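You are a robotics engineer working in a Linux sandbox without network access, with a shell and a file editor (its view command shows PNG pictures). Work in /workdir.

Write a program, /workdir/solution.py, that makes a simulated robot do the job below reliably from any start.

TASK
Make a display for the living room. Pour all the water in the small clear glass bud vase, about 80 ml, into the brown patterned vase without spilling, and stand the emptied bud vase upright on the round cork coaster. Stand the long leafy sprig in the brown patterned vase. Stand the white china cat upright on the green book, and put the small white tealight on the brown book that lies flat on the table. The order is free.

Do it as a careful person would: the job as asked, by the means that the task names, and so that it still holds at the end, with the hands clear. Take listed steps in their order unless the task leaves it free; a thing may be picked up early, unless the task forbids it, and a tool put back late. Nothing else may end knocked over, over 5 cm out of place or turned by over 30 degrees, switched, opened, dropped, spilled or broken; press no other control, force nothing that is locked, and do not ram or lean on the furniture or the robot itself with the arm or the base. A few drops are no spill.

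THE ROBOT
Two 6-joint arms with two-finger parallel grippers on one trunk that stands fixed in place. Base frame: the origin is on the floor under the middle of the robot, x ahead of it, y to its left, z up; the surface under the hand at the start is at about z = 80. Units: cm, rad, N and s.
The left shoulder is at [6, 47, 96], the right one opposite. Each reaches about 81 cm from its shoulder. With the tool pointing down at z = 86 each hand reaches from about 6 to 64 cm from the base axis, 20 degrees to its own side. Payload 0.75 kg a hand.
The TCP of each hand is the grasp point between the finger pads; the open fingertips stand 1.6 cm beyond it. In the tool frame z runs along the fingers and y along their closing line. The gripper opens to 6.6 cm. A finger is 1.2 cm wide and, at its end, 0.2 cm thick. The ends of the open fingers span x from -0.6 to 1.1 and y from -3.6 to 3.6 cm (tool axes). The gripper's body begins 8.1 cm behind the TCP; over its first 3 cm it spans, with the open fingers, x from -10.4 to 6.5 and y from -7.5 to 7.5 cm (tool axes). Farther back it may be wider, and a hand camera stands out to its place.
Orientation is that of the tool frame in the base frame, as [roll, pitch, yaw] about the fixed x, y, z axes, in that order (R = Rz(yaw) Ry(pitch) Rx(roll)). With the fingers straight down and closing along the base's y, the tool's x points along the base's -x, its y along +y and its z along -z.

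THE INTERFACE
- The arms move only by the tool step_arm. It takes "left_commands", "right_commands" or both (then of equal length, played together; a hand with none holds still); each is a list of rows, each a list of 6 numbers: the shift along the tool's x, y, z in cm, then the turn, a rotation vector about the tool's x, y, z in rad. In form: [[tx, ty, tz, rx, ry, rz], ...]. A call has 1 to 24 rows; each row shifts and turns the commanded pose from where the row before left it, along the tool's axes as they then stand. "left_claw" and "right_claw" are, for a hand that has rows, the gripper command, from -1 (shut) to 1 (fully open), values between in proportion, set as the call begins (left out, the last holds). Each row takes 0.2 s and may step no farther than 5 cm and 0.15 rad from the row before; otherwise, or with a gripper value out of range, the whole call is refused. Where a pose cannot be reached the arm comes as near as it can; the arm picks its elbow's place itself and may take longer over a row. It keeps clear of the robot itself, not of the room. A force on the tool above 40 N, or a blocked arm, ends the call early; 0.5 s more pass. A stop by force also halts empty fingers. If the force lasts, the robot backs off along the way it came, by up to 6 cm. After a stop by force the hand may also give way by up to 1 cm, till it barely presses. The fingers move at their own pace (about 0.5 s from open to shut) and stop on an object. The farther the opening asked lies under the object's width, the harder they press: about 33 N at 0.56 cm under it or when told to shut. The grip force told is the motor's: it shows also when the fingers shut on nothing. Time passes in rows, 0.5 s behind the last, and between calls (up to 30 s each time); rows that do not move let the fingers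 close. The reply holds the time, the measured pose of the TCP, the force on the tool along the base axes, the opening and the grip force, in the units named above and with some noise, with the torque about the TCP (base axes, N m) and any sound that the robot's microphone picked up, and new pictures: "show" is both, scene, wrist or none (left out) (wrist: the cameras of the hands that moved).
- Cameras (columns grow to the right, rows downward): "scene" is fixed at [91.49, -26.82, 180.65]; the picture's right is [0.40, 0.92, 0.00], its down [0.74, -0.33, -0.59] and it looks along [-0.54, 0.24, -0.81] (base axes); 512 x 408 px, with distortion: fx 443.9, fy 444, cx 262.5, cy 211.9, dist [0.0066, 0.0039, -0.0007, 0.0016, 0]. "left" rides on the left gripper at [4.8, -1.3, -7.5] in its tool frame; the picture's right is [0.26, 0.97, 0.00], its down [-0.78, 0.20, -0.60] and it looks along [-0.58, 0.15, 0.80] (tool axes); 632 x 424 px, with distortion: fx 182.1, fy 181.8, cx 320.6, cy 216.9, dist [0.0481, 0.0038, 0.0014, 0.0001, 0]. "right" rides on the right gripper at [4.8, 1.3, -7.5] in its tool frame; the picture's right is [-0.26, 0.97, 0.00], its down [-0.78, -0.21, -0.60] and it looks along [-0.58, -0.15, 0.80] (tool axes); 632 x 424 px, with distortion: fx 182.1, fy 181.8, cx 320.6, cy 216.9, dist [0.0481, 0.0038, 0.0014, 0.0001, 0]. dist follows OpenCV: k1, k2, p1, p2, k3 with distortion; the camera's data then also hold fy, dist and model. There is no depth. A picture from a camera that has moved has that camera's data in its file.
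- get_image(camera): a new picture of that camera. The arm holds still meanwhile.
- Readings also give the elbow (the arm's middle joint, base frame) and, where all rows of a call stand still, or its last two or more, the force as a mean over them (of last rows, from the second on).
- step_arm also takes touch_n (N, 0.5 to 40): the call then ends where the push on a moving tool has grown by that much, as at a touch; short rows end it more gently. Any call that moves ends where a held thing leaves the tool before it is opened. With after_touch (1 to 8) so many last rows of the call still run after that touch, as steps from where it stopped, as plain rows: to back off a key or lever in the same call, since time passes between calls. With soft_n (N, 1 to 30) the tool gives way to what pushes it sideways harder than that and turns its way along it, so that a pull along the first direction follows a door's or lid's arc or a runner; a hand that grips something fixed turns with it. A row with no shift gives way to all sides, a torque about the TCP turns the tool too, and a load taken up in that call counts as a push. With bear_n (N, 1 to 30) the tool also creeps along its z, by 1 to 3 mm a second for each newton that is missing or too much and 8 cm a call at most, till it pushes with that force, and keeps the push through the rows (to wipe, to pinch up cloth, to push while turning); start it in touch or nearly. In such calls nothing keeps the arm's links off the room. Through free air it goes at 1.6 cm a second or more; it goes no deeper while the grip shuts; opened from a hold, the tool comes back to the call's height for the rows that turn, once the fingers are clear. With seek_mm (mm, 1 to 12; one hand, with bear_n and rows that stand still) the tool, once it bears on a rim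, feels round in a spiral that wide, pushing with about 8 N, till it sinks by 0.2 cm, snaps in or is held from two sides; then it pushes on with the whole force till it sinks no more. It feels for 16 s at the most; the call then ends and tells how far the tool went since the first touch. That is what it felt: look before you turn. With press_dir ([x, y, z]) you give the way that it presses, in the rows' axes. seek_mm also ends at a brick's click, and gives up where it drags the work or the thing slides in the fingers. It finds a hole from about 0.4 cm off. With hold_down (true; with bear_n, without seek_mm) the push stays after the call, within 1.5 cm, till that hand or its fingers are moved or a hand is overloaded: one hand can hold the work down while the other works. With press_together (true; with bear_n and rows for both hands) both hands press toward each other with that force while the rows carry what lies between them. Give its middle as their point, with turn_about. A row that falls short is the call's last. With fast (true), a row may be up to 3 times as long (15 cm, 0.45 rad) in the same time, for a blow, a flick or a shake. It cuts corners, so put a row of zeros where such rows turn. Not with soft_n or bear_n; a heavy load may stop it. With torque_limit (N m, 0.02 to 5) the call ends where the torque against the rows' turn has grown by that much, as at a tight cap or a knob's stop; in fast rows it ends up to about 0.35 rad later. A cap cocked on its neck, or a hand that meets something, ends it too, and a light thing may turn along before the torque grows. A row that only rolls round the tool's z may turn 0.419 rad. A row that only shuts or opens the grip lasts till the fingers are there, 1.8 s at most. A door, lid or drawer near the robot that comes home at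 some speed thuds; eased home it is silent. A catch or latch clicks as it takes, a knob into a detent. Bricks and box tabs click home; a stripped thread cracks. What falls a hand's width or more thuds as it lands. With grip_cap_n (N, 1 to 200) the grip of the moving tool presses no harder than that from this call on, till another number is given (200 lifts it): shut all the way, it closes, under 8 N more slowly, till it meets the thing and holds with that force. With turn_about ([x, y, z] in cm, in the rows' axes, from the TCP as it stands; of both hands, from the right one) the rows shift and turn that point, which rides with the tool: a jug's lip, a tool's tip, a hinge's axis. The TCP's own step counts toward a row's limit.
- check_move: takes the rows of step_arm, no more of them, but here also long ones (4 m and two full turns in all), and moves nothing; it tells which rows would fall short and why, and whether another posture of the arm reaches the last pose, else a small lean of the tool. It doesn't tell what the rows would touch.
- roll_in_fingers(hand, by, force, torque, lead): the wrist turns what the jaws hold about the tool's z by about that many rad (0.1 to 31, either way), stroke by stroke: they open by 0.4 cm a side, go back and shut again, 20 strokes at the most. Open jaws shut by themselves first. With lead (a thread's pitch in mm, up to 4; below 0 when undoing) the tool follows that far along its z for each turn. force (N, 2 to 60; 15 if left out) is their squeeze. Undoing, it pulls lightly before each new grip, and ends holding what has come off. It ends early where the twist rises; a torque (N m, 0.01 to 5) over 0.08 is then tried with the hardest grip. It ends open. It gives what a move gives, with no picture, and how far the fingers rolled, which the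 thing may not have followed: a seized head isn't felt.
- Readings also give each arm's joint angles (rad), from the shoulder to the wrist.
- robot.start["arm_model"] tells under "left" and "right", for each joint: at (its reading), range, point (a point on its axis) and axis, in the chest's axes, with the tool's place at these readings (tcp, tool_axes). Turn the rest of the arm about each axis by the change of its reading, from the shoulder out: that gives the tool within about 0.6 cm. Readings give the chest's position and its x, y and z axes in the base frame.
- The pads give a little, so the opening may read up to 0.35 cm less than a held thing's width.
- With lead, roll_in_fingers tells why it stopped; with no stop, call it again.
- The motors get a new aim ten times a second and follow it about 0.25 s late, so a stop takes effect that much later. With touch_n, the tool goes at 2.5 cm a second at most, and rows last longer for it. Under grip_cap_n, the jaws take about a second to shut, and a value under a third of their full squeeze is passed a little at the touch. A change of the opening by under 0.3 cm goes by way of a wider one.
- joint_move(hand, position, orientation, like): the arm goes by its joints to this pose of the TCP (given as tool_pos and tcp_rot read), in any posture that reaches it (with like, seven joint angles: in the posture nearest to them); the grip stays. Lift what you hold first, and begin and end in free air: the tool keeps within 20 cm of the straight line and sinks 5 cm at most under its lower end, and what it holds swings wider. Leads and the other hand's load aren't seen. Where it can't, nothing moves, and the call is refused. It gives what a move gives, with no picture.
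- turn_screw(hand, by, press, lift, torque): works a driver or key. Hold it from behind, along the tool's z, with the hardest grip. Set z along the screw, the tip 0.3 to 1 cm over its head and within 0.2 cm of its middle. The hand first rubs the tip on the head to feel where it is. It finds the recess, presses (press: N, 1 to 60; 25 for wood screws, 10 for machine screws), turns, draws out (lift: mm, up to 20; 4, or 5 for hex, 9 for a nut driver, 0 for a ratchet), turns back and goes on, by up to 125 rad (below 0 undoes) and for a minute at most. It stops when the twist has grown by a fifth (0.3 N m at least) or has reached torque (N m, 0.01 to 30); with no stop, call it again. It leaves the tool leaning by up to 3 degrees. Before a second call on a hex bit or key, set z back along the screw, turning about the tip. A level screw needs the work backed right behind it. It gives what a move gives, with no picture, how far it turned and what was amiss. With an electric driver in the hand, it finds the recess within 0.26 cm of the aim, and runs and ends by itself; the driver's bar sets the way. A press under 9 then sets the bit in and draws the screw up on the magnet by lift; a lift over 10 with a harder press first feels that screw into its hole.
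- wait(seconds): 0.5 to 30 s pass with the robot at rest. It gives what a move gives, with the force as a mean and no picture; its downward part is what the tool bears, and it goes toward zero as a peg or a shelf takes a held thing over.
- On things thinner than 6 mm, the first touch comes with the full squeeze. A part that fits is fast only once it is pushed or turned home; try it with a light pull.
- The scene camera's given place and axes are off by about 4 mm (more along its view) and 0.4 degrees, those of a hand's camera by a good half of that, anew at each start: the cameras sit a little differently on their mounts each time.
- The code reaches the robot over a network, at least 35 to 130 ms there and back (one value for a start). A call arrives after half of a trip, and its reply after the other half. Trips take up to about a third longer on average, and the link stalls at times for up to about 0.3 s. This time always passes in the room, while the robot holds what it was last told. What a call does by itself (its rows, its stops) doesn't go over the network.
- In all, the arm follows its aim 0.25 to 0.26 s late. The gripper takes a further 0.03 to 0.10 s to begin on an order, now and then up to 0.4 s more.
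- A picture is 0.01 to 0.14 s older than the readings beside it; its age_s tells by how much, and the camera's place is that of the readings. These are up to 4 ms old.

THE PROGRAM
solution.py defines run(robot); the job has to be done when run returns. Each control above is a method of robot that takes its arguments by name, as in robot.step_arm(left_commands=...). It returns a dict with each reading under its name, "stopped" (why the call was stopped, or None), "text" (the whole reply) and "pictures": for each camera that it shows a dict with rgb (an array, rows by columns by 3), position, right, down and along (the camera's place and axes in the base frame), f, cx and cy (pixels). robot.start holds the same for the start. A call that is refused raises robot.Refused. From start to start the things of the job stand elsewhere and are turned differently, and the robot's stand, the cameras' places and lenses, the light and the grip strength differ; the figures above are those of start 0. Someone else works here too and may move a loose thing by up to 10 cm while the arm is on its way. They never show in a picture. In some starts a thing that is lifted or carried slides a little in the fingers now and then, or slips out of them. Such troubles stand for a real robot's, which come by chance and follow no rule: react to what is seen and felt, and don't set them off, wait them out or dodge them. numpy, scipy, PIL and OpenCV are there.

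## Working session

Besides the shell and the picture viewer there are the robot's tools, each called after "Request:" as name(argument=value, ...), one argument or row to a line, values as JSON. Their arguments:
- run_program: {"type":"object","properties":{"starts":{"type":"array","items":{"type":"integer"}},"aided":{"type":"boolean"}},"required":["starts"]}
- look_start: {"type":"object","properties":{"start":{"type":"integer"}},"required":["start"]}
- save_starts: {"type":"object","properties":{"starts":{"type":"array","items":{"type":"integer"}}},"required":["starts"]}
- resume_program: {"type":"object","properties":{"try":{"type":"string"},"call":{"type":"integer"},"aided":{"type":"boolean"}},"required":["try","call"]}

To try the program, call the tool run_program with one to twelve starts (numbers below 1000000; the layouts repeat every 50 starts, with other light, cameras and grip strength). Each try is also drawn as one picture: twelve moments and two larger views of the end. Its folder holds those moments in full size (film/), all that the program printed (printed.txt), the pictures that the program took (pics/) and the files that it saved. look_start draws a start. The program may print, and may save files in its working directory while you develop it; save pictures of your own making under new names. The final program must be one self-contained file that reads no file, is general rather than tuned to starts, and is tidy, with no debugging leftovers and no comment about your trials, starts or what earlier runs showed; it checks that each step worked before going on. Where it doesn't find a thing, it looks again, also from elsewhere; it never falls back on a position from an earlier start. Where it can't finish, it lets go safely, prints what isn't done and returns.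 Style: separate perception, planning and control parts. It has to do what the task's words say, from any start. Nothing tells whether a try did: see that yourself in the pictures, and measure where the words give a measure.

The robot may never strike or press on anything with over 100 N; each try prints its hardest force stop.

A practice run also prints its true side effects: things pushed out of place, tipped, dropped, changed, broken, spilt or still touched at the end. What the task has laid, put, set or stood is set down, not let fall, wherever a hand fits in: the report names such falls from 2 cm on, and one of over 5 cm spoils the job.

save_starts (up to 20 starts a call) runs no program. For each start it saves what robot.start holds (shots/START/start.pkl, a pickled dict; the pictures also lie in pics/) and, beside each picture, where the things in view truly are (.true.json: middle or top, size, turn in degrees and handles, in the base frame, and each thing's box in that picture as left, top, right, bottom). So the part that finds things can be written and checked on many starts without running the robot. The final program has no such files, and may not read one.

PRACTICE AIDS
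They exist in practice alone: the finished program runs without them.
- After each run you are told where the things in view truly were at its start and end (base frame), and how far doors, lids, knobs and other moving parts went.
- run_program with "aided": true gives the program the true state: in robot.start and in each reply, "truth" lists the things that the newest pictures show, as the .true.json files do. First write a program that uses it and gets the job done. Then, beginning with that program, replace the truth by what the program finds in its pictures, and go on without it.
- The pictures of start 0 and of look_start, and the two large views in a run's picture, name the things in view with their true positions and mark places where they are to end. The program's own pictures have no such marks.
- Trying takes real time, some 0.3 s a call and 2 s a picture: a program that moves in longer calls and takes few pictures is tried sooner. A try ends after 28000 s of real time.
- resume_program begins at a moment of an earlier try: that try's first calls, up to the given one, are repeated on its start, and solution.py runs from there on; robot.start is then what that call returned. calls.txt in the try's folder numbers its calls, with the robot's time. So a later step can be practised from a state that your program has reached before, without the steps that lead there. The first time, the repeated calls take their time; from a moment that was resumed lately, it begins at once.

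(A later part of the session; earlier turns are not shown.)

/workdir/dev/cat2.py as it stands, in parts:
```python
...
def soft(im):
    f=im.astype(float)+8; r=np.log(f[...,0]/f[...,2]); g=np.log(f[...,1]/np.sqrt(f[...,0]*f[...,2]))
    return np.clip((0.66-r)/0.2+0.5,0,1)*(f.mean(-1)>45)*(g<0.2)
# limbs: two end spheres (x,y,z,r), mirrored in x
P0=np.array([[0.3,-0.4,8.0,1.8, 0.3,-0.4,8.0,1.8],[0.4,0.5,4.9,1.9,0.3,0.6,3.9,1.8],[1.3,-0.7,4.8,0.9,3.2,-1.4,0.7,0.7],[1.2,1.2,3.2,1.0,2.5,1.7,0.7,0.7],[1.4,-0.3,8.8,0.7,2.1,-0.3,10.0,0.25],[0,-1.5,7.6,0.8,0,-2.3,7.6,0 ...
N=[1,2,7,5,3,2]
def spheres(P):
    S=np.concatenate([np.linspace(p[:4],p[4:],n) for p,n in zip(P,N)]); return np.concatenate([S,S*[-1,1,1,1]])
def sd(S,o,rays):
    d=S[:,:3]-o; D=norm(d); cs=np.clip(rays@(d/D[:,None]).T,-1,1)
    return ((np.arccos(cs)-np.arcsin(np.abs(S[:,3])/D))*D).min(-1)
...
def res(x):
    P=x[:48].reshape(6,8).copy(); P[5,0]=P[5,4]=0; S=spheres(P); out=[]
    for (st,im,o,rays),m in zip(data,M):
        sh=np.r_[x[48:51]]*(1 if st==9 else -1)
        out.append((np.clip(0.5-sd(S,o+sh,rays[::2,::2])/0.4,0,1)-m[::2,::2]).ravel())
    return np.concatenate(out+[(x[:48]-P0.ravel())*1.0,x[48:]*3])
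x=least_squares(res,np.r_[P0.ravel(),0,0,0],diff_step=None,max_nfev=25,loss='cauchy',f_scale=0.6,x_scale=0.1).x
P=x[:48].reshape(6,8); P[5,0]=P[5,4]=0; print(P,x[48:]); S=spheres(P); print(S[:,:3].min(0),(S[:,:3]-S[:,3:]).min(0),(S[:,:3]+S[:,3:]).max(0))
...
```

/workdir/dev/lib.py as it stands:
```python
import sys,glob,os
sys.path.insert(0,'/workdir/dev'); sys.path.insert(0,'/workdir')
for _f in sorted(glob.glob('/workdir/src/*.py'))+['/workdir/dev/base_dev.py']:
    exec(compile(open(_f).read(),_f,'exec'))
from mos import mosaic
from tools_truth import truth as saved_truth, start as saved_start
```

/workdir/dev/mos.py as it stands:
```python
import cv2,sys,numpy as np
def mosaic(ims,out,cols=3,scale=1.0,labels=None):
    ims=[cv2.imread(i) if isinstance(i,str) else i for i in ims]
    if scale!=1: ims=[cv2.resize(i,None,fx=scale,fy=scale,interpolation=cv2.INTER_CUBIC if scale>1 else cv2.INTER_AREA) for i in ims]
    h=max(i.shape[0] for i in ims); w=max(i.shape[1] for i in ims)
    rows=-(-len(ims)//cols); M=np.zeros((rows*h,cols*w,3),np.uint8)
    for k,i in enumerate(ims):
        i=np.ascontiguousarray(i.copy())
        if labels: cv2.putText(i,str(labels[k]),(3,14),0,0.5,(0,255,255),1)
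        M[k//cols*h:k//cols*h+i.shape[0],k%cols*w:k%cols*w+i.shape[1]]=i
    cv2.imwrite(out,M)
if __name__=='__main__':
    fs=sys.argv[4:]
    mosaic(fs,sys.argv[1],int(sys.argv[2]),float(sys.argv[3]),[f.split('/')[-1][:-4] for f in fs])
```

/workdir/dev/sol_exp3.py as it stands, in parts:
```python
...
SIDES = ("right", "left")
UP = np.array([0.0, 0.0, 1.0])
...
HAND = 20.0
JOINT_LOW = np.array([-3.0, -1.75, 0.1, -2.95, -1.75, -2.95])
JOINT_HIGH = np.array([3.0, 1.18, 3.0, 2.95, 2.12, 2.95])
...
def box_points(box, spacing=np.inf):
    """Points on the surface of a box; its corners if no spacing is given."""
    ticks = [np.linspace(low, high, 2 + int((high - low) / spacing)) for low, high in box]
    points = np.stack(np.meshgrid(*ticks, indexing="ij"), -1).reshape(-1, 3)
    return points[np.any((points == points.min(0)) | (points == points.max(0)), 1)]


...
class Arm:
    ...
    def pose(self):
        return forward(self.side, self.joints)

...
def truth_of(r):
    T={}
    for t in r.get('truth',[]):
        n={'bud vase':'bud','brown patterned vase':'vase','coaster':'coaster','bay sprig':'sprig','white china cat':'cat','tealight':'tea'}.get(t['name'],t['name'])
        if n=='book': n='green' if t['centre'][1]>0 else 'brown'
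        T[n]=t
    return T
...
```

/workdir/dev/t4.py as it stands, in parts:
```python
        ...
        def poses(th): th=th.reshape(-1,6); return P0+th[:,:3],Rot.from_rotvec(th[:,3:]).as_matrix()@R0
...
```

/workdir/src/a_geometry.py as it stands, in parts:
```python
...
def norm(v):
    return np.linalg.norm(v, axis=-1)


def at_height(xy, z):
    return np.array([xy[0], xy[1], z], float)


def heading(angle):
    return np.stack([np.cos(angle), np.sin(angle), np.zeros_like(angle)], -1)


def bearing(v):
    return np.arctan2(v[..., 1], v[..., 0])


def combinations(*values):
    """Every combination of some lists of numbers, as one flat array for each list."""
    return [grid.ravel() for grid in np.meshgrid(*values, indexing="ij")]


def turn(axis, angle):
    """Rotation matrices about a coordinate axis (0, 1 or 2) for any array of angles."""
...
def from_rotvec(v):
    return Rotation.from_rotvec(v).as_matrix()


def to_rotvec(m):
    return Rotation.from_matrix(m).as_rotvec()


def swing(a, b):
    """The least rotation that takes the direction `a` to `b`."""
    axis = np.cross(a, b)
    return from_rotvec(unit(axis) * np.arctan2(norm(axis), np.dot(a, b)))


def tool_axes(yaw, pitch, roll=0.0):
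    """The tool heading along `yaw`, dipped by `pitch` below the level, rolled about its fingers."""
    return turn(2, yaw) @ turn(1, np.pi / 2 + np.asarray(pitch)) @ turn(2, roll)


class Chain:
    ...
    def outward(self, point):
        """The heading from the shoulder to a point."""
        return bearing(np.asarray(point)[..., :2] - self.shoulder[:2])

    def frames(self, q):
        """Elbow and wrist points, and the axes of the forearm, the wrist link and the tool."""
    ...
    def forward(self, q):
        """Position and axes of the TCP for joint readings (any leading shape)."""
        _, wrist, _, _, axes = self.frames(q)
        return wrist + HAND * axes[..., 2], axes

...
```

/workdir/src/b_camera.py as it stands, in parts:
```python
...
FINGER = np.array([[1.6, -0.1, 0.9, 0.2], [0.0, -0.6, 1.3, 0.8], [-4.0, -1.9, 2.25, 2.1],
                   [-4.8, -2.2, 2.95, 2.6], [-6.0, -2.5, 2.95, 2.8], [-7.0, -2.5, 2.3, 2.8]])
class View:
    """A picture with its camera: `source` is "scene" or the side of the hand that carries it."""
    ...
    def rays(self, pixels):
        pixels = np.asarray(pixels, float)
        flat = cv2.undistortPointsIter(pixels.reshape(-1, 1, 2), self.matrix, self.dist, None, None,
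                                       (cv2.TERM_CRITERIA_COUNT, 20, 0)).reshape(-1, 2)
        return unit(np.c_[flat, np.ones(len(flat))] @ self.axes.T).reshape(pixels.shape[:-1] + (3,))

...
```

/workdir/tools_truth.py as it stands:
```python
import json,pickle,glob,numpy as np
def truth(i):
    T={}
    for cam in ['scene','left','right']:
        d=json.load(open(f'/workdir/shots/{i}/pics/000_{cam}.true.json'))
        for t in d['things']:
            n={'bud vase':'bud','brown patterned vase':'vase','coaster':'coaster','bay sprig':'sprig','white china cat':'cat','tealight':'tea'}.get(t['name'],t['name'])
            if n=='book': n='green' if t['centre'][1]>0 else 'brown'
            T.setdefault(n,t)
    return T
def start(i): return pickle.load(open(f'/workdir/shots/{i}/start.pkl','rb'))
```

View /workdir/view/a.png

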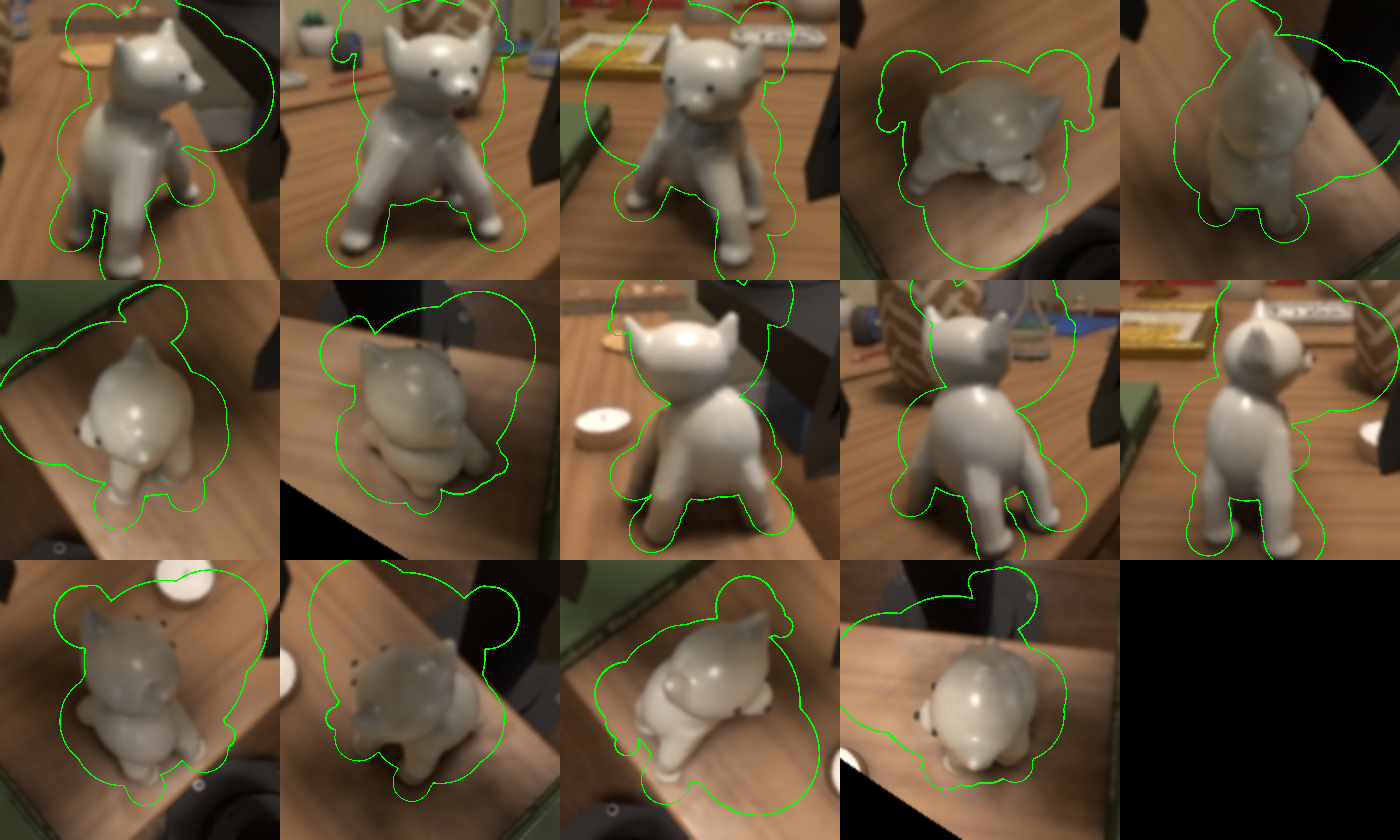

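```bash
cd /workdir && python3 - <<'EOF'
s=open('dev/cat2.py').read()
s=s.replace("return np.clip((0.66-r)/0.2+0.5,0,1)*(f.mean(-1)>45)*(g<0.2)","w=np.percentile(r,70); c=np.median(r[55:85,62:78]); print(w,c)\n    return np.clip(((w+c)/2+0.04-r)/0.25+0.5,0,1)*np.clip((f.mean(-1)-45)/15,0,1)*(g<0.2)")
s=s.replace("out.append((np.clip(0.5-sd(S,o+sh,rays[::2,::2])/0.4,0,1)-m[::2,::2]).ravel())","out.append(((np.clip(0.5-sd(S,o+sh,rays[::2,::2])/0.4,0,1)-m[::2,::2])*np.where((m[::2,::2]>0.5)&(np.arange(70)[:,None]<22)&(o[2]<18),0.3,1)).ravel())")
s=s.replace("(x[:48]-P0.ravel())*1.0","(x[:48]-P0.ravel())*2.0")
open('dev/cat2.py','w').write(s)
EOF
time python3 dev/cat2.py
```

```text
0.6867979528812865 0.15415067982725836
0.6931471805599453 0.17246926035094298
0.707962266345086 0.20126842416453802
0.6747980418917487 0.18414275058605153
0.614366302706831 0.2582015487979051
0.659381714166706 0.18560563199514457
0.550046336919272 0.2575820126822944
0.6652902260569791 0.1867316644551137
0.7019274407632472 0.13353139262452257
0.7017309242513368 0.19310403747078056
0.6405495123337308 0.18414275058605153
0.5877866649021191 0.23841102344499815
0.6359887667199967 0.20519436727610696
0.5421069231470794 0.1930168459107026
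[[ 0.71 -0.27  8.52  1.86  0.3  -0.4   8.    1.8 ]
 [ 0.48  0.59  5.17  1.98  1.12  0.64  3.81  1.92]
 [ 1.55 -0.51  4.77  0.94  3.5  -1.23  0.71  0.81]
 [ 1.87  2.03  2.94  0.75  2.75  2.03  0.62  0.59]
 [ 1.59  0.21  9.09  0.89  2.8   0.06  9.58  0.44]
 [ 0.   -2.03  6.24 -0.01  0.   -2.52  7.68  0.09]] [ 0.02  0.14 -0.11]
[-3.5  -2.52  0.62] [-4.31 -2.61 -0.1 ] [ 4.31  2.79 10.37]
real	0m20.918s
user	0m25.666s
sys	0m0.907s
```

View /workdir/view/a.png

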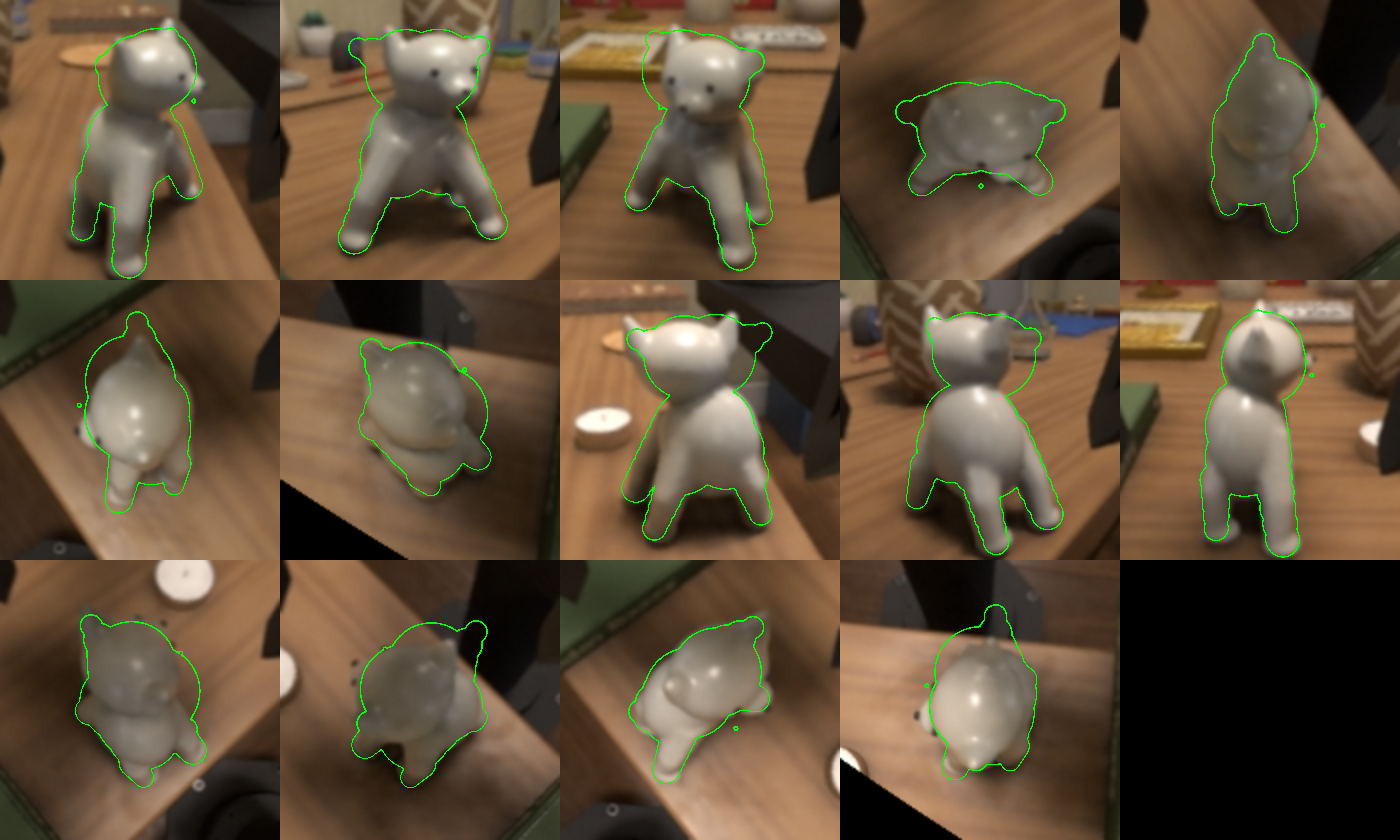

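```bash
cd /workdir && python3 - <<'EOF'
s=open('dev/cat2.py').read()
s=s.replace('''def spheres(P):
    S=np.concatenate([np.linspace(p[:4],p[4:],n) for p,n in zip(P,N)]); return np.concatenate([S,S*[-1,1,1,1]])''','''def spheres(P):
    S=np.concatenate([np.linspace(p[:4],p[4:],n) for p,n in zip(P,N)]); head=np.repeat([1,0,0,0,1,1],N)>0
    S=np.concatenate([S,S*[-1,1,1,1]]); head=np.r_[head,head]
    S[head,:3]=S[head,:3]@turn(2,P[0,5]).T+[P[0,4],0,0]; return S''')
s=s.replace("[[0.3,-0.4,8.0,1.8, 0.3,-0.4,8.0,1.8]","[[0.3,-0.3,8.3,1.8, 0.4,0.25,8.0,1.8]").replace("[0,-1.5,7.6,0.8,0,-2.3,7.6,0.3]","[0,-1.7,7.9,0.7,0,-2.4,7.8,0.35]").replace("; print(w,c)","")
s=s.replace("(x[:48]-P0.ravel())*2.0","(x[:48]-P0.ravel())*np.r_[[2.]*32,[3.]*8,[5.]*8]").replace("loss='cauchy',f_scale=0.6","loss='soft_l1',f_scale=0.5")
open('dev/cat2.py','w').write(s)
EOF
time python3 dev/cat2.py
```

```text
[[ 0.21 -0.24  8.46  1.92  0.7   0.03  8.    1.8 ]
 [ 0.45  0.58  5.3   1.99  1.11  0.63  3.89  1.98]
 [ 1.49 -0.55  4.84  0.96  3.52 -1.22  0.68  0.8 ]
 [ 1.88  2.09  2.93  0.74  2.78  1.98  0.61  0.6 ]
 [ 1.52  0.02  9.1   0.88  2.17  0.04 10.11  0.39]
 [ 0.   -1.8   8.08  0.7   0.   -2.34  7.68  0.39]] [ 0.05  0.11 -0.11]
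[-3.52 -2.34  0.61] [-4.32 -2.73 -0.11] [ 4.32  2.83 10.5 ]
real	0m23.286s
user	0m27.818s
sys	0m0.899s
```

View /workdir/view/a.png

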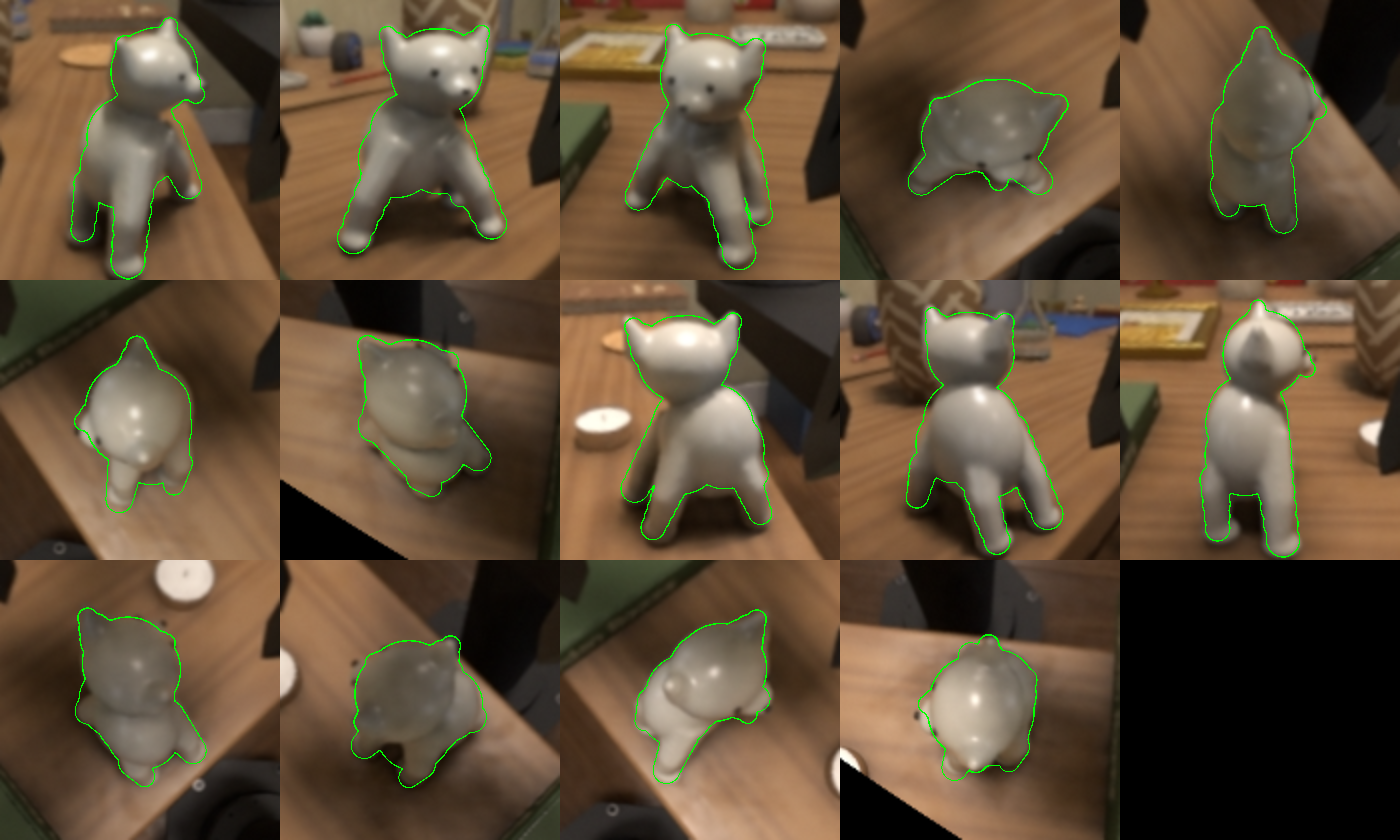

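```bash
cd /workdir && cat > src/a_things.py <<'EOF'


# =====================================================================================
# The things of the job: their shapes, each in its own axes with the origin under its middle
# =====================================================================================

def beads(*limbs):
    """Balls (x, y, z, radius) strung along limbs, each given by its two end balls and a count."""
    return np.concatenate([np.linspace(first, last, count) for first, last, count in limbs])


def mirrored(balls):
    return np.concatenate([balls, balls * [-1, 1, 1, 1]])


# Round things: (height, radius) from the foot upward.
BUD = np.array([[0, 3.0], [0.5, 3.35], [2.5, 3.4], [4, 3.15], [5, 2.75], [6, 2.2], [7, 1.55], [8, 1.0],
                [9, 0.82], [13, 0.78], [14, 0.95], [15, 1.15]])
VASE = np.array([[0, 3.0], [2, 3.8], [4, 4.3], [6, 4.6], [8, 4.8], [10, 4.9], [12, 4.8], [14, 4.45],
                 [16, 3.9], [18, 3.2], [19, 2.6]])
TEALIGHT = np.array([[0, 1.9], [1.7, 1.9]])
COASTER = np.array([[0, 5.0], [0.6, 5.0]])
ROUND = {"bud vase": BUD, "vase": VASE, "tealight": TEALIGHT, "coaster": COASTER}
VASE_MOUTH = 2.25
VASE_DEPTH = 18.1
BOOK = np.array([21.0, 15.0, 2.4])
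BOOKS = ("green book", "brown book")

CAT_HEAD = np.array([0.7, -0.25, 8.45])
CAT = np.concatenate([
    mirrored(beads(([0.45, 0.6, 5.3, 1.9], [1.1, 0.6, 3.9, 1.9], 2),
                   ([1.5, -0.55, 4.85, 0.9], [3.45, -1.2, 0.7, 0.7], 7),
                   ([1.9, 2.0, 2.9, 0.7], [2.8, 1.95, 0.55, 0.55], 4))),
    mirrored(beads(([0.2, 0, 0, 1.85], [0.2, 0, 0, 1.85], 1),
                   ([1.5, 0.25, 0.65, 0.8], [2.15, 0.3, 1.6, 0.3], 3))) + np.r_[CAT_HEAD, 0],
    beads(([0.05, -1.55, -0.35, 0.65], [0.1, -2.05, -0.65, 0.33], 2)) + np.r_[CAT_HEAD, 0]])

# The sprig's origin is the cut end of its stem; z runs toward its tip and x across its leaves.
STEM_RADIUS = 0.25
BARE_STEM = 19.5
SPRIG_LENGTH = 36.0
LEAVES = np.array([[19.5, 0.3], [21.0, 2.4], [24.5, 3.6], [28.0, 3.1], [33.0, 2.0], [36.0, 1.2]])


@dataclass(frozen=True)
class Pose:
    """Where a thing or a tool is: its origin, and its axes as the columns of a matrix."""

    position: np.ndarray
    axes: np.ndarray

    def __mul__(self, other):
        """`other`, which is given in these axes. Either may hold many poses."""
        return Pose(self.position + (self.axes @ other.position[..., None])[..., 0], self.axes @ other.axes)

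    def __getitem__(self, index):
        return Pose(self.position[index], self.axes[index])

    def __iter__(self):
        return iter((self.position, self.axes))

    def inverse(self):
        back = np.swapaxes(self.axes, -1, -2)
        return Pose(-(back @ self.position[..., None])[..., 0], back)

    def place(self, points):
        return self.position[..., None, :] + np.asarray(points, float) @ np.swapaxes(self.axes, -1, -2)

    def shifted(self, shift):
        return Pose(self.position + shift, self.axes)

    def backed(self, distance):
        return Pose(self.position - distance * self.axes[..., 2], self.axes)


def standing(position, yaw=0.0):
    yaw = np.asarray(yaw, float)
    return Pose(np.broadcast_to(position, yaw.shape + (3,)).astype(float), turn(2, yaw))


def rings(profile, count=10):
    """Points round a profile of (height, radius)."""
    around = heading(np.linspace(0, 2 * np.pi, count, endpoint=False))
    return (profile[:, None, 1:] * around + profile[:, None, :1] * UP).reshape(-1, 3)


def box_points(box, spacing=np.inf):
    """Points on the surface of a box; its corners if no spacing is given."""
    ticks = [np.linspace(low, high, 2 + int((high - low) / spacing)) for low, high in box]
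    points = np.stack(combinations(*ticks), -1)
    return points[np.any((points == points.min(0)) | (points == points.max(0)), 1)]


def surface(name):
    """Points on the outside of a thing, in its own axes."""
    if name in ROUND:
        return rings(ROUND[name])
    if name in BOOKS:
        return box_points(BOOK[:, None] * [[-0.5, 0.5], [-0.5, 0.5], [0, 1]])
    if name == "cat":
        balls = CAT[::2]
        return (balls[:, None, :3] + balls[:, None, 3:] * np.r_[np.eye(3), -np.eye(3)]).reshape(-1, 3)
    stem = np.linspace(0, BARE_STEM, 10)[:, None] * UP
    return np.concatenate([stem] + [np.c_[k * LEAVES[:, 1], 0 * LEAVES[:, 0], LEAVES[:, 0]] for k in (-1, 0, 1)])
EOF
cat > src/d_planning.py <<'EOF'


# =====================================================================================
# Planning: the robot's shape, clearance and paths
# =====================================================================================

# Boxes (x, y and z ranges): in tool axes from the TCP, and in link or forearm axes from the wrist.
HAND_BOXES = [((-3.4, 3.2), (-7.5, 7.5), (-10.6, -7.6)), ((3.0, 6.5), (-2.6, 2.6), (-10.6, -7.0)),
              ((-11.3, -3.0), (-2.4, 2.4), (-14.0, -9.0)), ((-3.2, 3.2), (-3.2, 3.2), (-13.5, -10.6))]
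LINK_BOXES = [((-3.6, 2.2), (-3.0, 3.0), (-1.5, 7.0))]
FOREARM_BOXES = [((-2.6, 2.6), (-3.3, 3.3), (-13.0, 1.5)), ((-2.6, 2.6), (-2.6, 2.6), (-32.0, -13.0))]
UPPER_ARM_BOX = ((-3.5, 3.5), (-4.5, 4.5), (-8.0, 33.0))
HAND_POINTS = np.concatenate([box_points(box, 2.4) for box in HAND_BOXES])
LINK_POINTS = np.concatenate([box_points(box, 3.0) for box in LINK_BOXES])
FOREARM_POINTS = np.concatenate([box_points(box, 3.5) for box in FOREARM_BOXES])


def finger_section(z, opening, sign):
    low, high, thickness = (np.interp(-z, -FINGER[:, 0], FINGER[:, k]) for k in (1, 2, 3))
    return np.array([[x, sign * (opening / 2 + y), z] for x in (low, high) for y in (0.0, thickness)])


def finger_pieces(opening):
    """Both fingers as convex pieces, each given by its corners in tool axes."""
    return [np.concatenate([finger_section(a, opening, sign), finger_section(b, opening, sign)])
            for sign in (-1, 1) for a, b in zip(FINGER[:-1, 0], FINGER[1:, 0])]


def finger_points(opening):
    return np.concatenate([finger_section(z, opening, sign) for sign in (-1, 1) for z in np.linspace(1.6, -7, 8)])


def arm_pieces(chain, q, spacing=np.inf):
    """The arm and the gripper's body as boxes, each given by points in the base frame."""
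    elbow, wrist, forearm, link, tool = chain.frames(q)
    upper = turn(2, q[0]) @ turn(1, q[1] + 0.1)
    groups = ((HAND_BOXES, wrist + HAND * tool[:, 2], tool), (LINK_BOXES, wrist, link),
              (FOREARM_BOXES, wrist, forearm), ([UPPER_ARM_BOX], chain.shoulder, upper))
    return [origin + box_points(box, spacing) @ axes.T for boxes, origin, axes in groups for box in boxes]


class Column:
    """An upright round obstacle, given by its foot and its radius at a list of heights."""

    def __init__(self, foot, profile):
        self.foot, self.profile = np.array(foot, np.float32), np.array(profile, float)

    def distance(self, points):
        heights, radii = self.profile.T
        x, y, z = np.moveaxis(points - self.foot, -1, 0)
        beside, above = np.sqrt(x * x + y * y) - np.interp(z, heights, radii), z - heights[-1]
        return np.where((beside > 0) & (above > 0), np.sqrt(beside**2 + above**2), np.maximum(beside, above))


class Block:
    """An obstacle shaped like a box, given in the axes of a pose."""

    def __init__(self, pose, box):
        self.half_size = np.ptp(box, axis=1).astype(np.float32) / 2
        self.middle, self.axes = pose.place(np.mean(box, 1))[0].astype(np.float32), pose.axes.astype(np.float32)

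    def distance(self, points):
        x, y, z = np.moveaxis(np.abs((points - self.middle) @ self.axes) - self.half_size, -1, 0)
        return np.maximum(np.maximum(x, y), z)


def block(*box):
    return Block(standing(np.zeros(3)), box)


def obstacle(name, pose):
    """The room that a thing takes up."""
    if name in ROUND and pose.axes[2, 2] > 0.98:
        return Column(pose.position, ROUND[name])
    points = surface(name)
    return Block(pose, np.c_[points.min(0), points.max(0)])


class Space:
    """What one arm has to keep clear of, with the opening of its fingers and what they hold.

    The fingers and the load may come right down to the `obstacles` named in `touchable`.
    """

    def __init__(self, chain, obstacles, opening, load=(), touchable=()):
        self.chain, self.obstacles, self.touchable = chain, obstacles, touchable
        self.tips = np.concatenate([finger_points(opening), np.reshape(load, (-1, 3))])

    def clearance(self, q):
        """The least distance to any obstacle for each row of joint angles; -inf if out of reach."""
        q = np.reshape(q, (-1, 6))
        least = np.full(len(q), -np.inf)
        valid = np.flatnonzero(np.isfinite(q).all(1))
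        for first in range(0, len(valid), 100):
            rows = valid[first:first + 100]
            _, wrist, forearm, link, tool = self.chain.frames(q[rows])
            tcp = wrist + HAND * tool[..., 2]
            parts = ((self.tips, tcp, tool), (HAND_POINTS, tcp, tool), (LINK_POINTS, wrist, link),
                     (FOREARM_POINTS, wrist, forearm))
            points = np.concatenate([Pose(origin, axes).place(local) for local, origin, axes in parts], 1)
            points = points.astype(np.float32)
            least[rows] = np.min([shape.distance(points[:, len(self.tips) * (name in self.touchable):]).min(1)
                                  for name, shape in self.obstacles.items()], 0)
        return least

    def rate(self, tools, enough=2.0):
        """Joint angles for tool poses, and a cost: 0 is easy and well clear, inf cannot be done."""
        q = self.chain.inverse(*tools)
        clearance = self.clearance(q)
        margin = np.minimum(q - JOINT_LOW, JOINT_HIGH - q).min(-1)
        cost = (np.maximum(0, enough - clearance)**2 + 0.15 * np.abs(q[:, 3]) + 0.03 * np.abs(q[:, 5])
                + 3 * np.maximum(0, 0.25 - margin) + 3 * np.maximum(0, 0.55 - q[:, 2]))
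        return q, np.where(clearance > 0.4, cost, np.inf)


def travel(chain, a, b):
    """A measure in cm of how far the hand goes between joint angles."""
    change = np.abs(np.asarray(b) - a)
    return np.maximum(norm(chain.forward(b)[0] - chain.forward(a)[0]), (change * [30, 30, 30, 12, 16, 10]).max(-1))


def joint_line(chain, a, b, spacing=1.5):
    return np.linspace(a, b, 2 + int(travel(chain, a, b) / spacing))


def tool_line(chain, q, goal, spacing=0.5):
    """Joint angles along a straight line of the TCP, or None if the arm cannot follow it smoothly."""
    position, axes = chain.forward(q)
    shift, rotation = goal.position - position, to_rotvec(goal.axes @ axes.T)
    share = np.linspace(0, 1, 2 + int(max(norm(shift), 15 * norm(rotation)) / spacing))[1:, None]
    return tool_path(chain, q, Pose(position + share * shift, from_rotvec(share * rotation) @ axes))


def tool_path(chain, q, tools):
    """Joint angles from `q` on through a dense list of poses, or None if the arm cannot follow them smoothly."""
    path = [q]
    for position, axes in zip(*tools):
        path.append(chain.inverse(position, axes, path[-1]))
        if not np.abs(path[-1] - path[-2]).max() < 0.3:
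            return None
    return np.array(path)


def plan_transit(space, start, goal, upright=None, wanted=2.5, needed=0.5):
    """A joint path with the best clearance that a search over one or two way points finds.

    `upright` is a direction in tool axes that has to stay close to the vertical on the way.
    """
    chain, rng = space.chain, np.random.default_rng(0)
    ends = space.clearance([start, goal])

    def rate(points, floor):
        path = np.concatenate([joint_line(chain, a, b) for a, b in zip(points[:-1], points[1:])])
        gone = np.r_[0, np.cumsum(travel(chain, path[:-1], path[1:]))]
        cost = 0.004 * gone[-1]
        if upright is not None:
            cost += 8 * max(0.0, np.arccos(min(1.0, (chain.forward(path)[1] @ upright)[:, 2].min())) - 0.15)
        if -cost <= floor:
            return -np.inf, -np.inf, path
        due = np.minimum(wanted, np.minimum(ends[0] + 0.3 * gone, ends[1] + 0.3 * (gone[-1] - gone)))
        for stride in (5, 1):
            found = space.clearance(path[::stride])
            score = min(0.0, (found - due[::stride]).min()) - cost
            if score <= floor:
                return -np.inf, -np.inf, path
        return score, (found - np.minimum(due - 0.2, needed)).min(), path

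    def way_point(share, spread):
        q = start + share * (goal - start)
        position, axes = chain.forward(q)
        if upright is not None:
            axes = swing(axes @ upright, UP) @ axes
        shifted = position + spread * (rng.normal(size=3) * [7, 7, 6] + 12 * UP - 6 * heading(q[0]))
        return chain.inverse(shifted, turn(2, chain.outward(shifted) - chain.outward(position)) @ axes, q)

    best = rate([start, goal], -np.inf)
    enough = -0.2 - 0.007 * travel(chain, start, goal)
    for attempt in range(500):
        if best[0] > enough or (attempt > 120 and best[1] >= 0 and best[0] > enough - 0.006 * attempt):
            break
        shares = [rng.uniform(0, 1)] if attempt % 2 else [rng.uniform(0, 0.3), rng.uniform(0.7, 1)]
        vias = [way_point(share, rng.uniform(0.02, 0.4 + min(1.0, attempt / 60))) for share in shares]
        if np.isfinite(vias).all():
            best = max(best, rate([start, *vias, goal], best[0]), key=lambda rated: rated[0])
    return best[2] if best[1] >= 0 else None
EOF
cat > dev/base_dev.py <<'EOF'


import pickle,time
np.set_printoptions(precision=2,suppress=True,linewidth=200)
cv2.setNumThreads(1)
NAMES={'bud vase':'bud vase','brown patterned vase':'vase','coaster':'coaster','bay sprig':'sprig','white china cat':'cat','tealight':'tealight'}
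def raw_truth(items):
    T={}
    for t in items:
        n=NAMES.get(t['name'],t['name'])
        if n=='book': n='green book' if t['centre'][1]>0 else 'brown book'
        T[n]=t
    return T
def poses_of(T):
    W={}
    for n,t in T.items():
        c=np.array(t['centre'],float); yaw=np.radians(t['yaw'])
        if n=='sprig':
            R=turn(2,yaw)@turn(0,np.pi/2); W[n]=Pose(at_height(c,80.25)-18*R[:,2]+0.3*R[:,0],R)
        elif n in BOOKS or n in ROUND or n=='cat': W[n]=standing(at_height(c,t['foot_top_z'][0]),yaw)
    return W
def saved_world(i):
    import json
    T={}
    for cam in ('left','right','scene'): T.update(raw_truth(json.load(open(f'/workdir/shots/{i}/pics/000_{cam}.true.json'))['things']))
    return poses_of(T)
def obstacles_of(W,skip=()):
    O={'table':block((20,130),(-100,100),(0,80)),'stand':block((-20,20),(-60,60),(0,83.5)),'far':block((78,130),(-100,100),(0,108))}
    for s in SIDES: O[s]=Column(at_height(NOMINAL[s].shoulder,80),[(0,9),(12,8),(20,6)])
    for n,p in W.items():
        if n not in skip: O[n]=obstacle(n,p)
    return O
def pack(v): return dict(v.__dict__)
def unpack(d):
    v=View.__new__(View); v.__dict__.update(d); return v
EOF
cat > dev/f1.py <<'EOF'
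import sys; sys.path.insert(0,'/workdir/dev')
from lib import *
rad=np.radians
def stem_grasps(sprig,along):
    s,lean,tilt,flip=combinations(along,rad(np.arange(-55,56,5)),rad(np.arange(-40,41,5)),[0,np.pi])
    e=-sprig.axes[:,2]
    axes=turn(2,bearing(e))@turn(0,tilt)@turn(1,np.pi-lean)@turn(2,flip)
    tips=np.concatenate([finger_section(1.6,0.5,k) for k in (-1,1)])
    low=(tips@axes.transpose(0,2,1))[...,2].min(1)
    pad=axes@[0.37,0,1.6]
    pos=sprig.position+s[:,None]*sprig.axes[:,2]-pad; pos[:,2]=80-low
    return Pose(pos,axes),s,lean,tilt,flip
for i in range(38):
    W=saved_world(i)
    if len(W)<8: print(i,'missing',W.keys()); continue
    out=[]
    # tealight
    O=obstacles_of(W,('cat','tealight')); ch=NOMINAL['right']; c=W['tealight'].position
    yaw,pit,roll=combinations(rad(np.arange(-90,91,10)),rad(np.arange(35,91,5)),[0,np.pi])
    ax=tool_axes(ch.outward(c)+yaw,pit,roll); tp=Pose(c+0.9*UP-ax@[0.37,0,0.9],ax)
    sp=Space(ch,O,6.0,touchable=('table',)); q,cost=sp.rate(tp); cost=cost+sp.rate(tp.shifted(5*UP))[1]+(np.pi/2-pit)
    k=np.argmin(cost); out.append('tea %.1f yaw %d pit %d roll %d'%(cost[k],*np.degrees([yaw[k],pit[k],roll[k]])))
    W2=dict(W); W2['bud vase']=standing(W['coaster'].position+0.6*UP); O=obstacles_of(W2,('cat','tealight','sprig'))
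    for side,along in (('right',[17.5]),('left',[2,5,8])):
        tp,s,lean,tilt,flip=stem_grasps(W['sprig'],along); sp=Space(NOMINAL[side],O,2.0,touchable=('table',))
        q,cost=sp.rate(tp); c2=cost+np.degrees(abs(tilt))/5+np.degrees(abs(lean))/20; k=np.argmin(c2)
        out.append('%s %.1f s %.0f lean %d tilt %d flip %d elbow %.2f'%(side,cost[k],s[k],*np.degrees([lean[k],tilt[k],flip[k]]),q[k,2]))
    print(i,W['sprig'].position[:2],'vase',W['vase'].position[:2],' | '.join(out))
EOF
sed -i 's/^from tools_truth.*/from tools_truth import start as saved_start/' dev/lib.py; time python3 dev/f1.py
```

```text
0 [60.4 17. ] vase [41.2  0.6] tea 2.1 yaw -29 pit 45 roll 0 | right 0.9 s 18 lean 29 tilt -20 flip 180 elbow 0.54 | left 0.8 s 2 lean -20 tilt 0 flip 0 elbow 0.53
1 [60.4 12. ] vase [48. -2.] tea 0.6 yaw -40 pit 70 roll 180 | right 0.9 s 18 lean 45 tilt -5 flip 0 elbow 0.61 | left 0.9 s 2 lean -35 tilt 0 flip 0 elbow 0.56
2 [60.4  7. ] vase [ 49.3 -14.3] tea 0.0 yaw 0 pit 90 roll 0 | right inf s 18 lean -55 tilt -40 flip 0 elbow nan | left 1.0 s 2 lean -29 tilt -10 flip 0 elbow 0.51
3 [60.4  7. ] vase [48.4 -3.2] tea 0.3 yaw -80 pit 85 roll 180 | right 0.8 s 18 lean 35 tilt 0 flip 180 elbow 0.59 | left 1.0 s 2 lean -29 tilt -10 flip 0 elbow 0.51
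4 [60.4  7. ] vase [48.  -4.1] tea 0.7 yaw -59 pit 65 roll 180 | right 0.8 s 18 lean 35 tilt 0 flip 180 elbow 0.59 | left 1.0 s 2 lean -29 tilt -10 flip 0 elbow 0.51
5 [65.4 12. ] vase [49.2 -4.1] tea 0.5 yaw -50 pit 75 roll 180 | right 0.9 s 18 lean 40 tilt -25 flip 0 elbow 0.61 | left 0.8 s 2 lean -25 tilt -20 flip 0 elbow 0.56
6 [65.4 12. ] vase [49.7 -3.4] tea 0.3 yaw 0 pit 80 roll 0 | right 0.9 s 18 lean 40 tilt -25 flip 0 elbow 0.61 | left 0.8 s 2 lean -25 tilt -20 flip 0 elbow 0.56
7 [60.4 12. ] vase [48.  -6.2] tea 0.3 yaw -50 pit 80 roll 180 | right 2.1 s 18 lean 50 tilt -5 flip 0 elbow 0.68 | left 0.9 s 2 lean -35 tilt 0 flip 0 elbow 0.56
8 [60.4 17. ] vase [46.4  2.6] tea 1.9 yaw -29 pit 45 roll 0 | right 0.9 s 18 lean 29 tilt -20 flip 180 elbow 0.54 | left 0.8 s 2 lean -20 tilt 0 flip 0 elbow 0.53
9 [60.4 12. ] vase [47.6 -3.7] tea 0.0 yaw 0 pit 90 roll 0 | right 0.9 s 18 lean 45 tilt -5 flip 0 elbow 0.61 | left 0.9 s 2 lean -35 tilt 0 flip 0 elbow 0.56
10 [60.4 12. ] vase [47.9 -8. ] tea 0.0 yaw 0 pit 90 roll 0 | right inf s 18 lean -55 tilt -40 flip 0 elbow nan | left 0.9 s 2 lean -35 tilt 0 flip 0 elbow 0.56
11 [60.4 12. ] vase [48.6 -0.9] tea 0.6 yaw -29 pit 70 roll 180 | right 0.9 s 18 lean 45 tilt -5 flip 0 elbow 0.61 | left 0.9 s 2 lean -35 tilt 0 flip 0 elbow 0.56
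12 [60.4 17. ] vase [42.3  0.9] tea 0.4 yaw -50 pit 75 roll 0 | right 0.9 s 18 lean 29 tilt -20 flip 180 elbow 0.54 | left 0.8 s 2 lean -20 tilt 0 flip 0 elbow 0.53
13 [60.4 12. ] vase [48. -2.] tea 0.3 yaw 0 pit 75 roll 0 | right 0.9 s 18 lean 45 tilt -5 flip 0 elbow 0.61 | left 0.9 s 2 lean -35 tilt 0 flip 0 elbow 0.56
14 [60.4 12. ] vase [46.5 -4.2] tea 0.0 yaw 0 pit 90 roll 0 | right 0.9 s 18 lean 45 tilt -5 flip 0 elbow 0.61 | left 0.9 s 2 lean -35 tilt 0 flip 0 elbow 0.56
15 [60.4 12. ] vase [35.5 -9.3] tea 0.3 yaw 0 pit 75 roll 0 | right 0.9 s 18 lean 45 tilt -5 flip 0 elbow 0.61 | left 0.9 s 2 lean -35 tilt 0 flip 0 elbow 0.56
16 [65.4  7. ] vase [54.1 -4.6] tea 0.0 yaw 0 pit 90 roll 0 | right 0.8 s 18 lean 25 tilt -20 flip 180 elbow 0.60 | left 0.8 s 2 lean -25 tilt -29 flip 0 elbow 0.59
17 [65.4  7. ] vase [43.8 -9.7] tea 1.3 yaw -59 pit 55 roll 180 | right 0.7 s 18 lean 25 tilt -20 flip 180 elbow 0.60 | left 0.8 s 2 lean -25 tilt -29 flip 0 elbow 0.59
18 [60.4 12. ] vase [48.7 -0.2] tea 0.4 yaw 0 pit 70 roll 0 | right 0.9 s 18 lean 45 tilt -5 flip 0 elbow 0.61 | left 0.9 s 2 lean -35 tilt 0 flip 0 elbow 0.56
19 [60.4 12. ] vase [48.  -8.8] tea 0.5 yaw 0 pit 59 roll 0 | right inf s 18 lean -55 tilt -40 flip 0 elbow nan | left 0.9 s 2 lean -35 tilt 0 flip 0 elbow 0.56
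20 [60.4 12. ] vase [48.7 -9.6] tea 0.3 yaw 0 pit 80 roll 0 | right inf s 18 lean -55 tilt -40 flip 0 elbow nan | left 0.9 s 2 lean -35 tilt 0 flip 0 elbow 0.56
21 [60.4 12. ] vase [35.4  3.8] tea 0.1 yaw 59 pit 90 roll 0 | right 0.9 s 18 lean 45 tilt -5 flip 0 elbow 0.61 | left 0.9 s 2 lean -35 tilt 0 flip 0 elbow 0.56
22 [60.4 12. ] vase [49.3 -1.9] tea 0.0 yaw 0 pit 90 roll 0 | right 0.9 s 18 lean 45 tilt -5 flip 0 elbow 0.61 | left 0.9 s 2 lean -35 tilt 0 flip 0 elbow 0.56
23 [65.4 12. ] vase [54.   3.3] tea 0.0 yaw 0 pit 90 roll 0 | right 0.9 s 18 lean 40 tilt -25 flip 0 elbow 0.61 | left 0.8 s 2 lean -25 tilt -20 flip 0 elbow 0.56
24 [60.4  7. ] vase [ 48.3 -10.3] tea 0.0 yaw 0 pit 90 roll 0 | right 1.3 s 18 lean 45 tilt 0 flip 0 elbow 0.72 | left 1.0 s 2 lean -29 tilt -10 flip 0 elbow 0.51
25 [60.4 12. ] vase [46.9 -5.3] tea 0.4 yaw -80 pit 80 roll 180 | right 0.9 s 18 lean 45 tilt -5 flip 0 elbow 0.61 | left 0.9 s 2 lean -35 tilt 0 flip 0 elbow 0.56
26 [60.4 12. ] vase [44.8  2.5] tea 0.0 yaw 0 pit 90 roll 0 | right 0.9 s 18 lean 45 tilt -5 flip 0 elbow 0.61 | left 0.9 s 2 lean -35 tilt 0 flip 0 elbow 0.56
27 [60.4  7. ] vase [ 44.7 -12.1] tea 0.0 yaw 0 pit 90 roll 0 | right 0.8 s 18 lean 35 tilt 0 flip 180 elbow 0.59 | left 1.0 s 2 lean -29 tilt -10 flip 0 elbow 0.51
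28 [60.4 17. ] vase [48.8 10.5] tea 0.0 yaw 20 pit 90 roll 0 | right 0.9 s 18 lean 29 tilt -20 flip 180 elbow 0.54 | left 0.6 s 2 lean -25 tilt 0 flip 0 elbow 0.66
29 [60.4  7. ] vase [45.  -8.2] tea 0.4 yaw -29 pit 80 roll 180 | right 0.8 s 18 lean 35 tilt 0 flip 180 elbow 0.59 | left 1.0 s 2 lean -29 tilt -10 flip 0 elbow 0.51
30 [60.4  7. ] vase [ 45.4 -10.8] tea 0.6 yaw -70 pit 70 roll 180 | right 0.8 s 18 lean 35 tilt 0 flip 180 elbow 0.59 | left 1.0 s 2 lean -29 tilt -10 flip 0 elbow 0.51
31 [60.4  7. ] vase [37.7 -8.7] tea 0.3 yaw -80 pit 85 roll 180 | right 0.8 s 18 lean 35 tilt 0 flip 180 elbow 0.59 | left 1.0 s 2 lean -29 tilt -10 flip 0 elbow 0.51
32 [60.4 17. ] vase [46.5  0.3] tea 0.0 yaw 0 pit 90 roll 0 | right 1.3 s 18 lean 45 tilt -20 flip 0 elbow 0.74 | left 0.8 s 2 lean -20 tilt 0 flip 0 elbow 0.53
33 [60.4  7. ] vase [47.7 -5.7] tea 0.0 yaw 0 pit 90 roll 0 | right 0.8 s 18 lean 35 tilt 0 flip 180 elbow 0.59 | left 1.0 s 2 lean -29 tilt -10 flip 0 elbow 0.51
34 [65.4 12. ] vase [50.1 -3.2] tea 0.0 yaw 0 pit 90 roll 0 | right 0.9 s 18 lean 40 tilt -25 flip 0 elbow 0.61 | left 0.8 s 2 lean -25 tilt -20 flip 0 elbow 0.56
35 [60.4 12. ] vase [45.2 -0.8] tea 0.3 yaw 0 pit 75 roll 0 | right 0.9 s 18 lean 45 tilt -5 flip 0 elbow 0.61 | left 0.9 s 2 lean -35 tilt 0 flip 0 elbow 0.56
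36 [65.4  7. ] vase [ 53.3 -12.2] tea 0.2 yaw 0 pit 80 roll 0 | right inf s 18 lean -55 tilt -40 flip 0 elbow nan | left 0.8 s 2 lean -25 tilt -29 flip 0 elbow 0.59
37 [60.4 12. ] vase [48.6  2.7] tea 0.0 yaw 0 pit 90 roll 0 | right 0.9 s 18 lean 45 tilt -5 flip 0 elbow 0.61 | left 0.9 s 2 lean -35 tilt 0 flip 0 elbow 0.56
real	0m5.254s
user	0m4.448s
sys	0m0.972s
```

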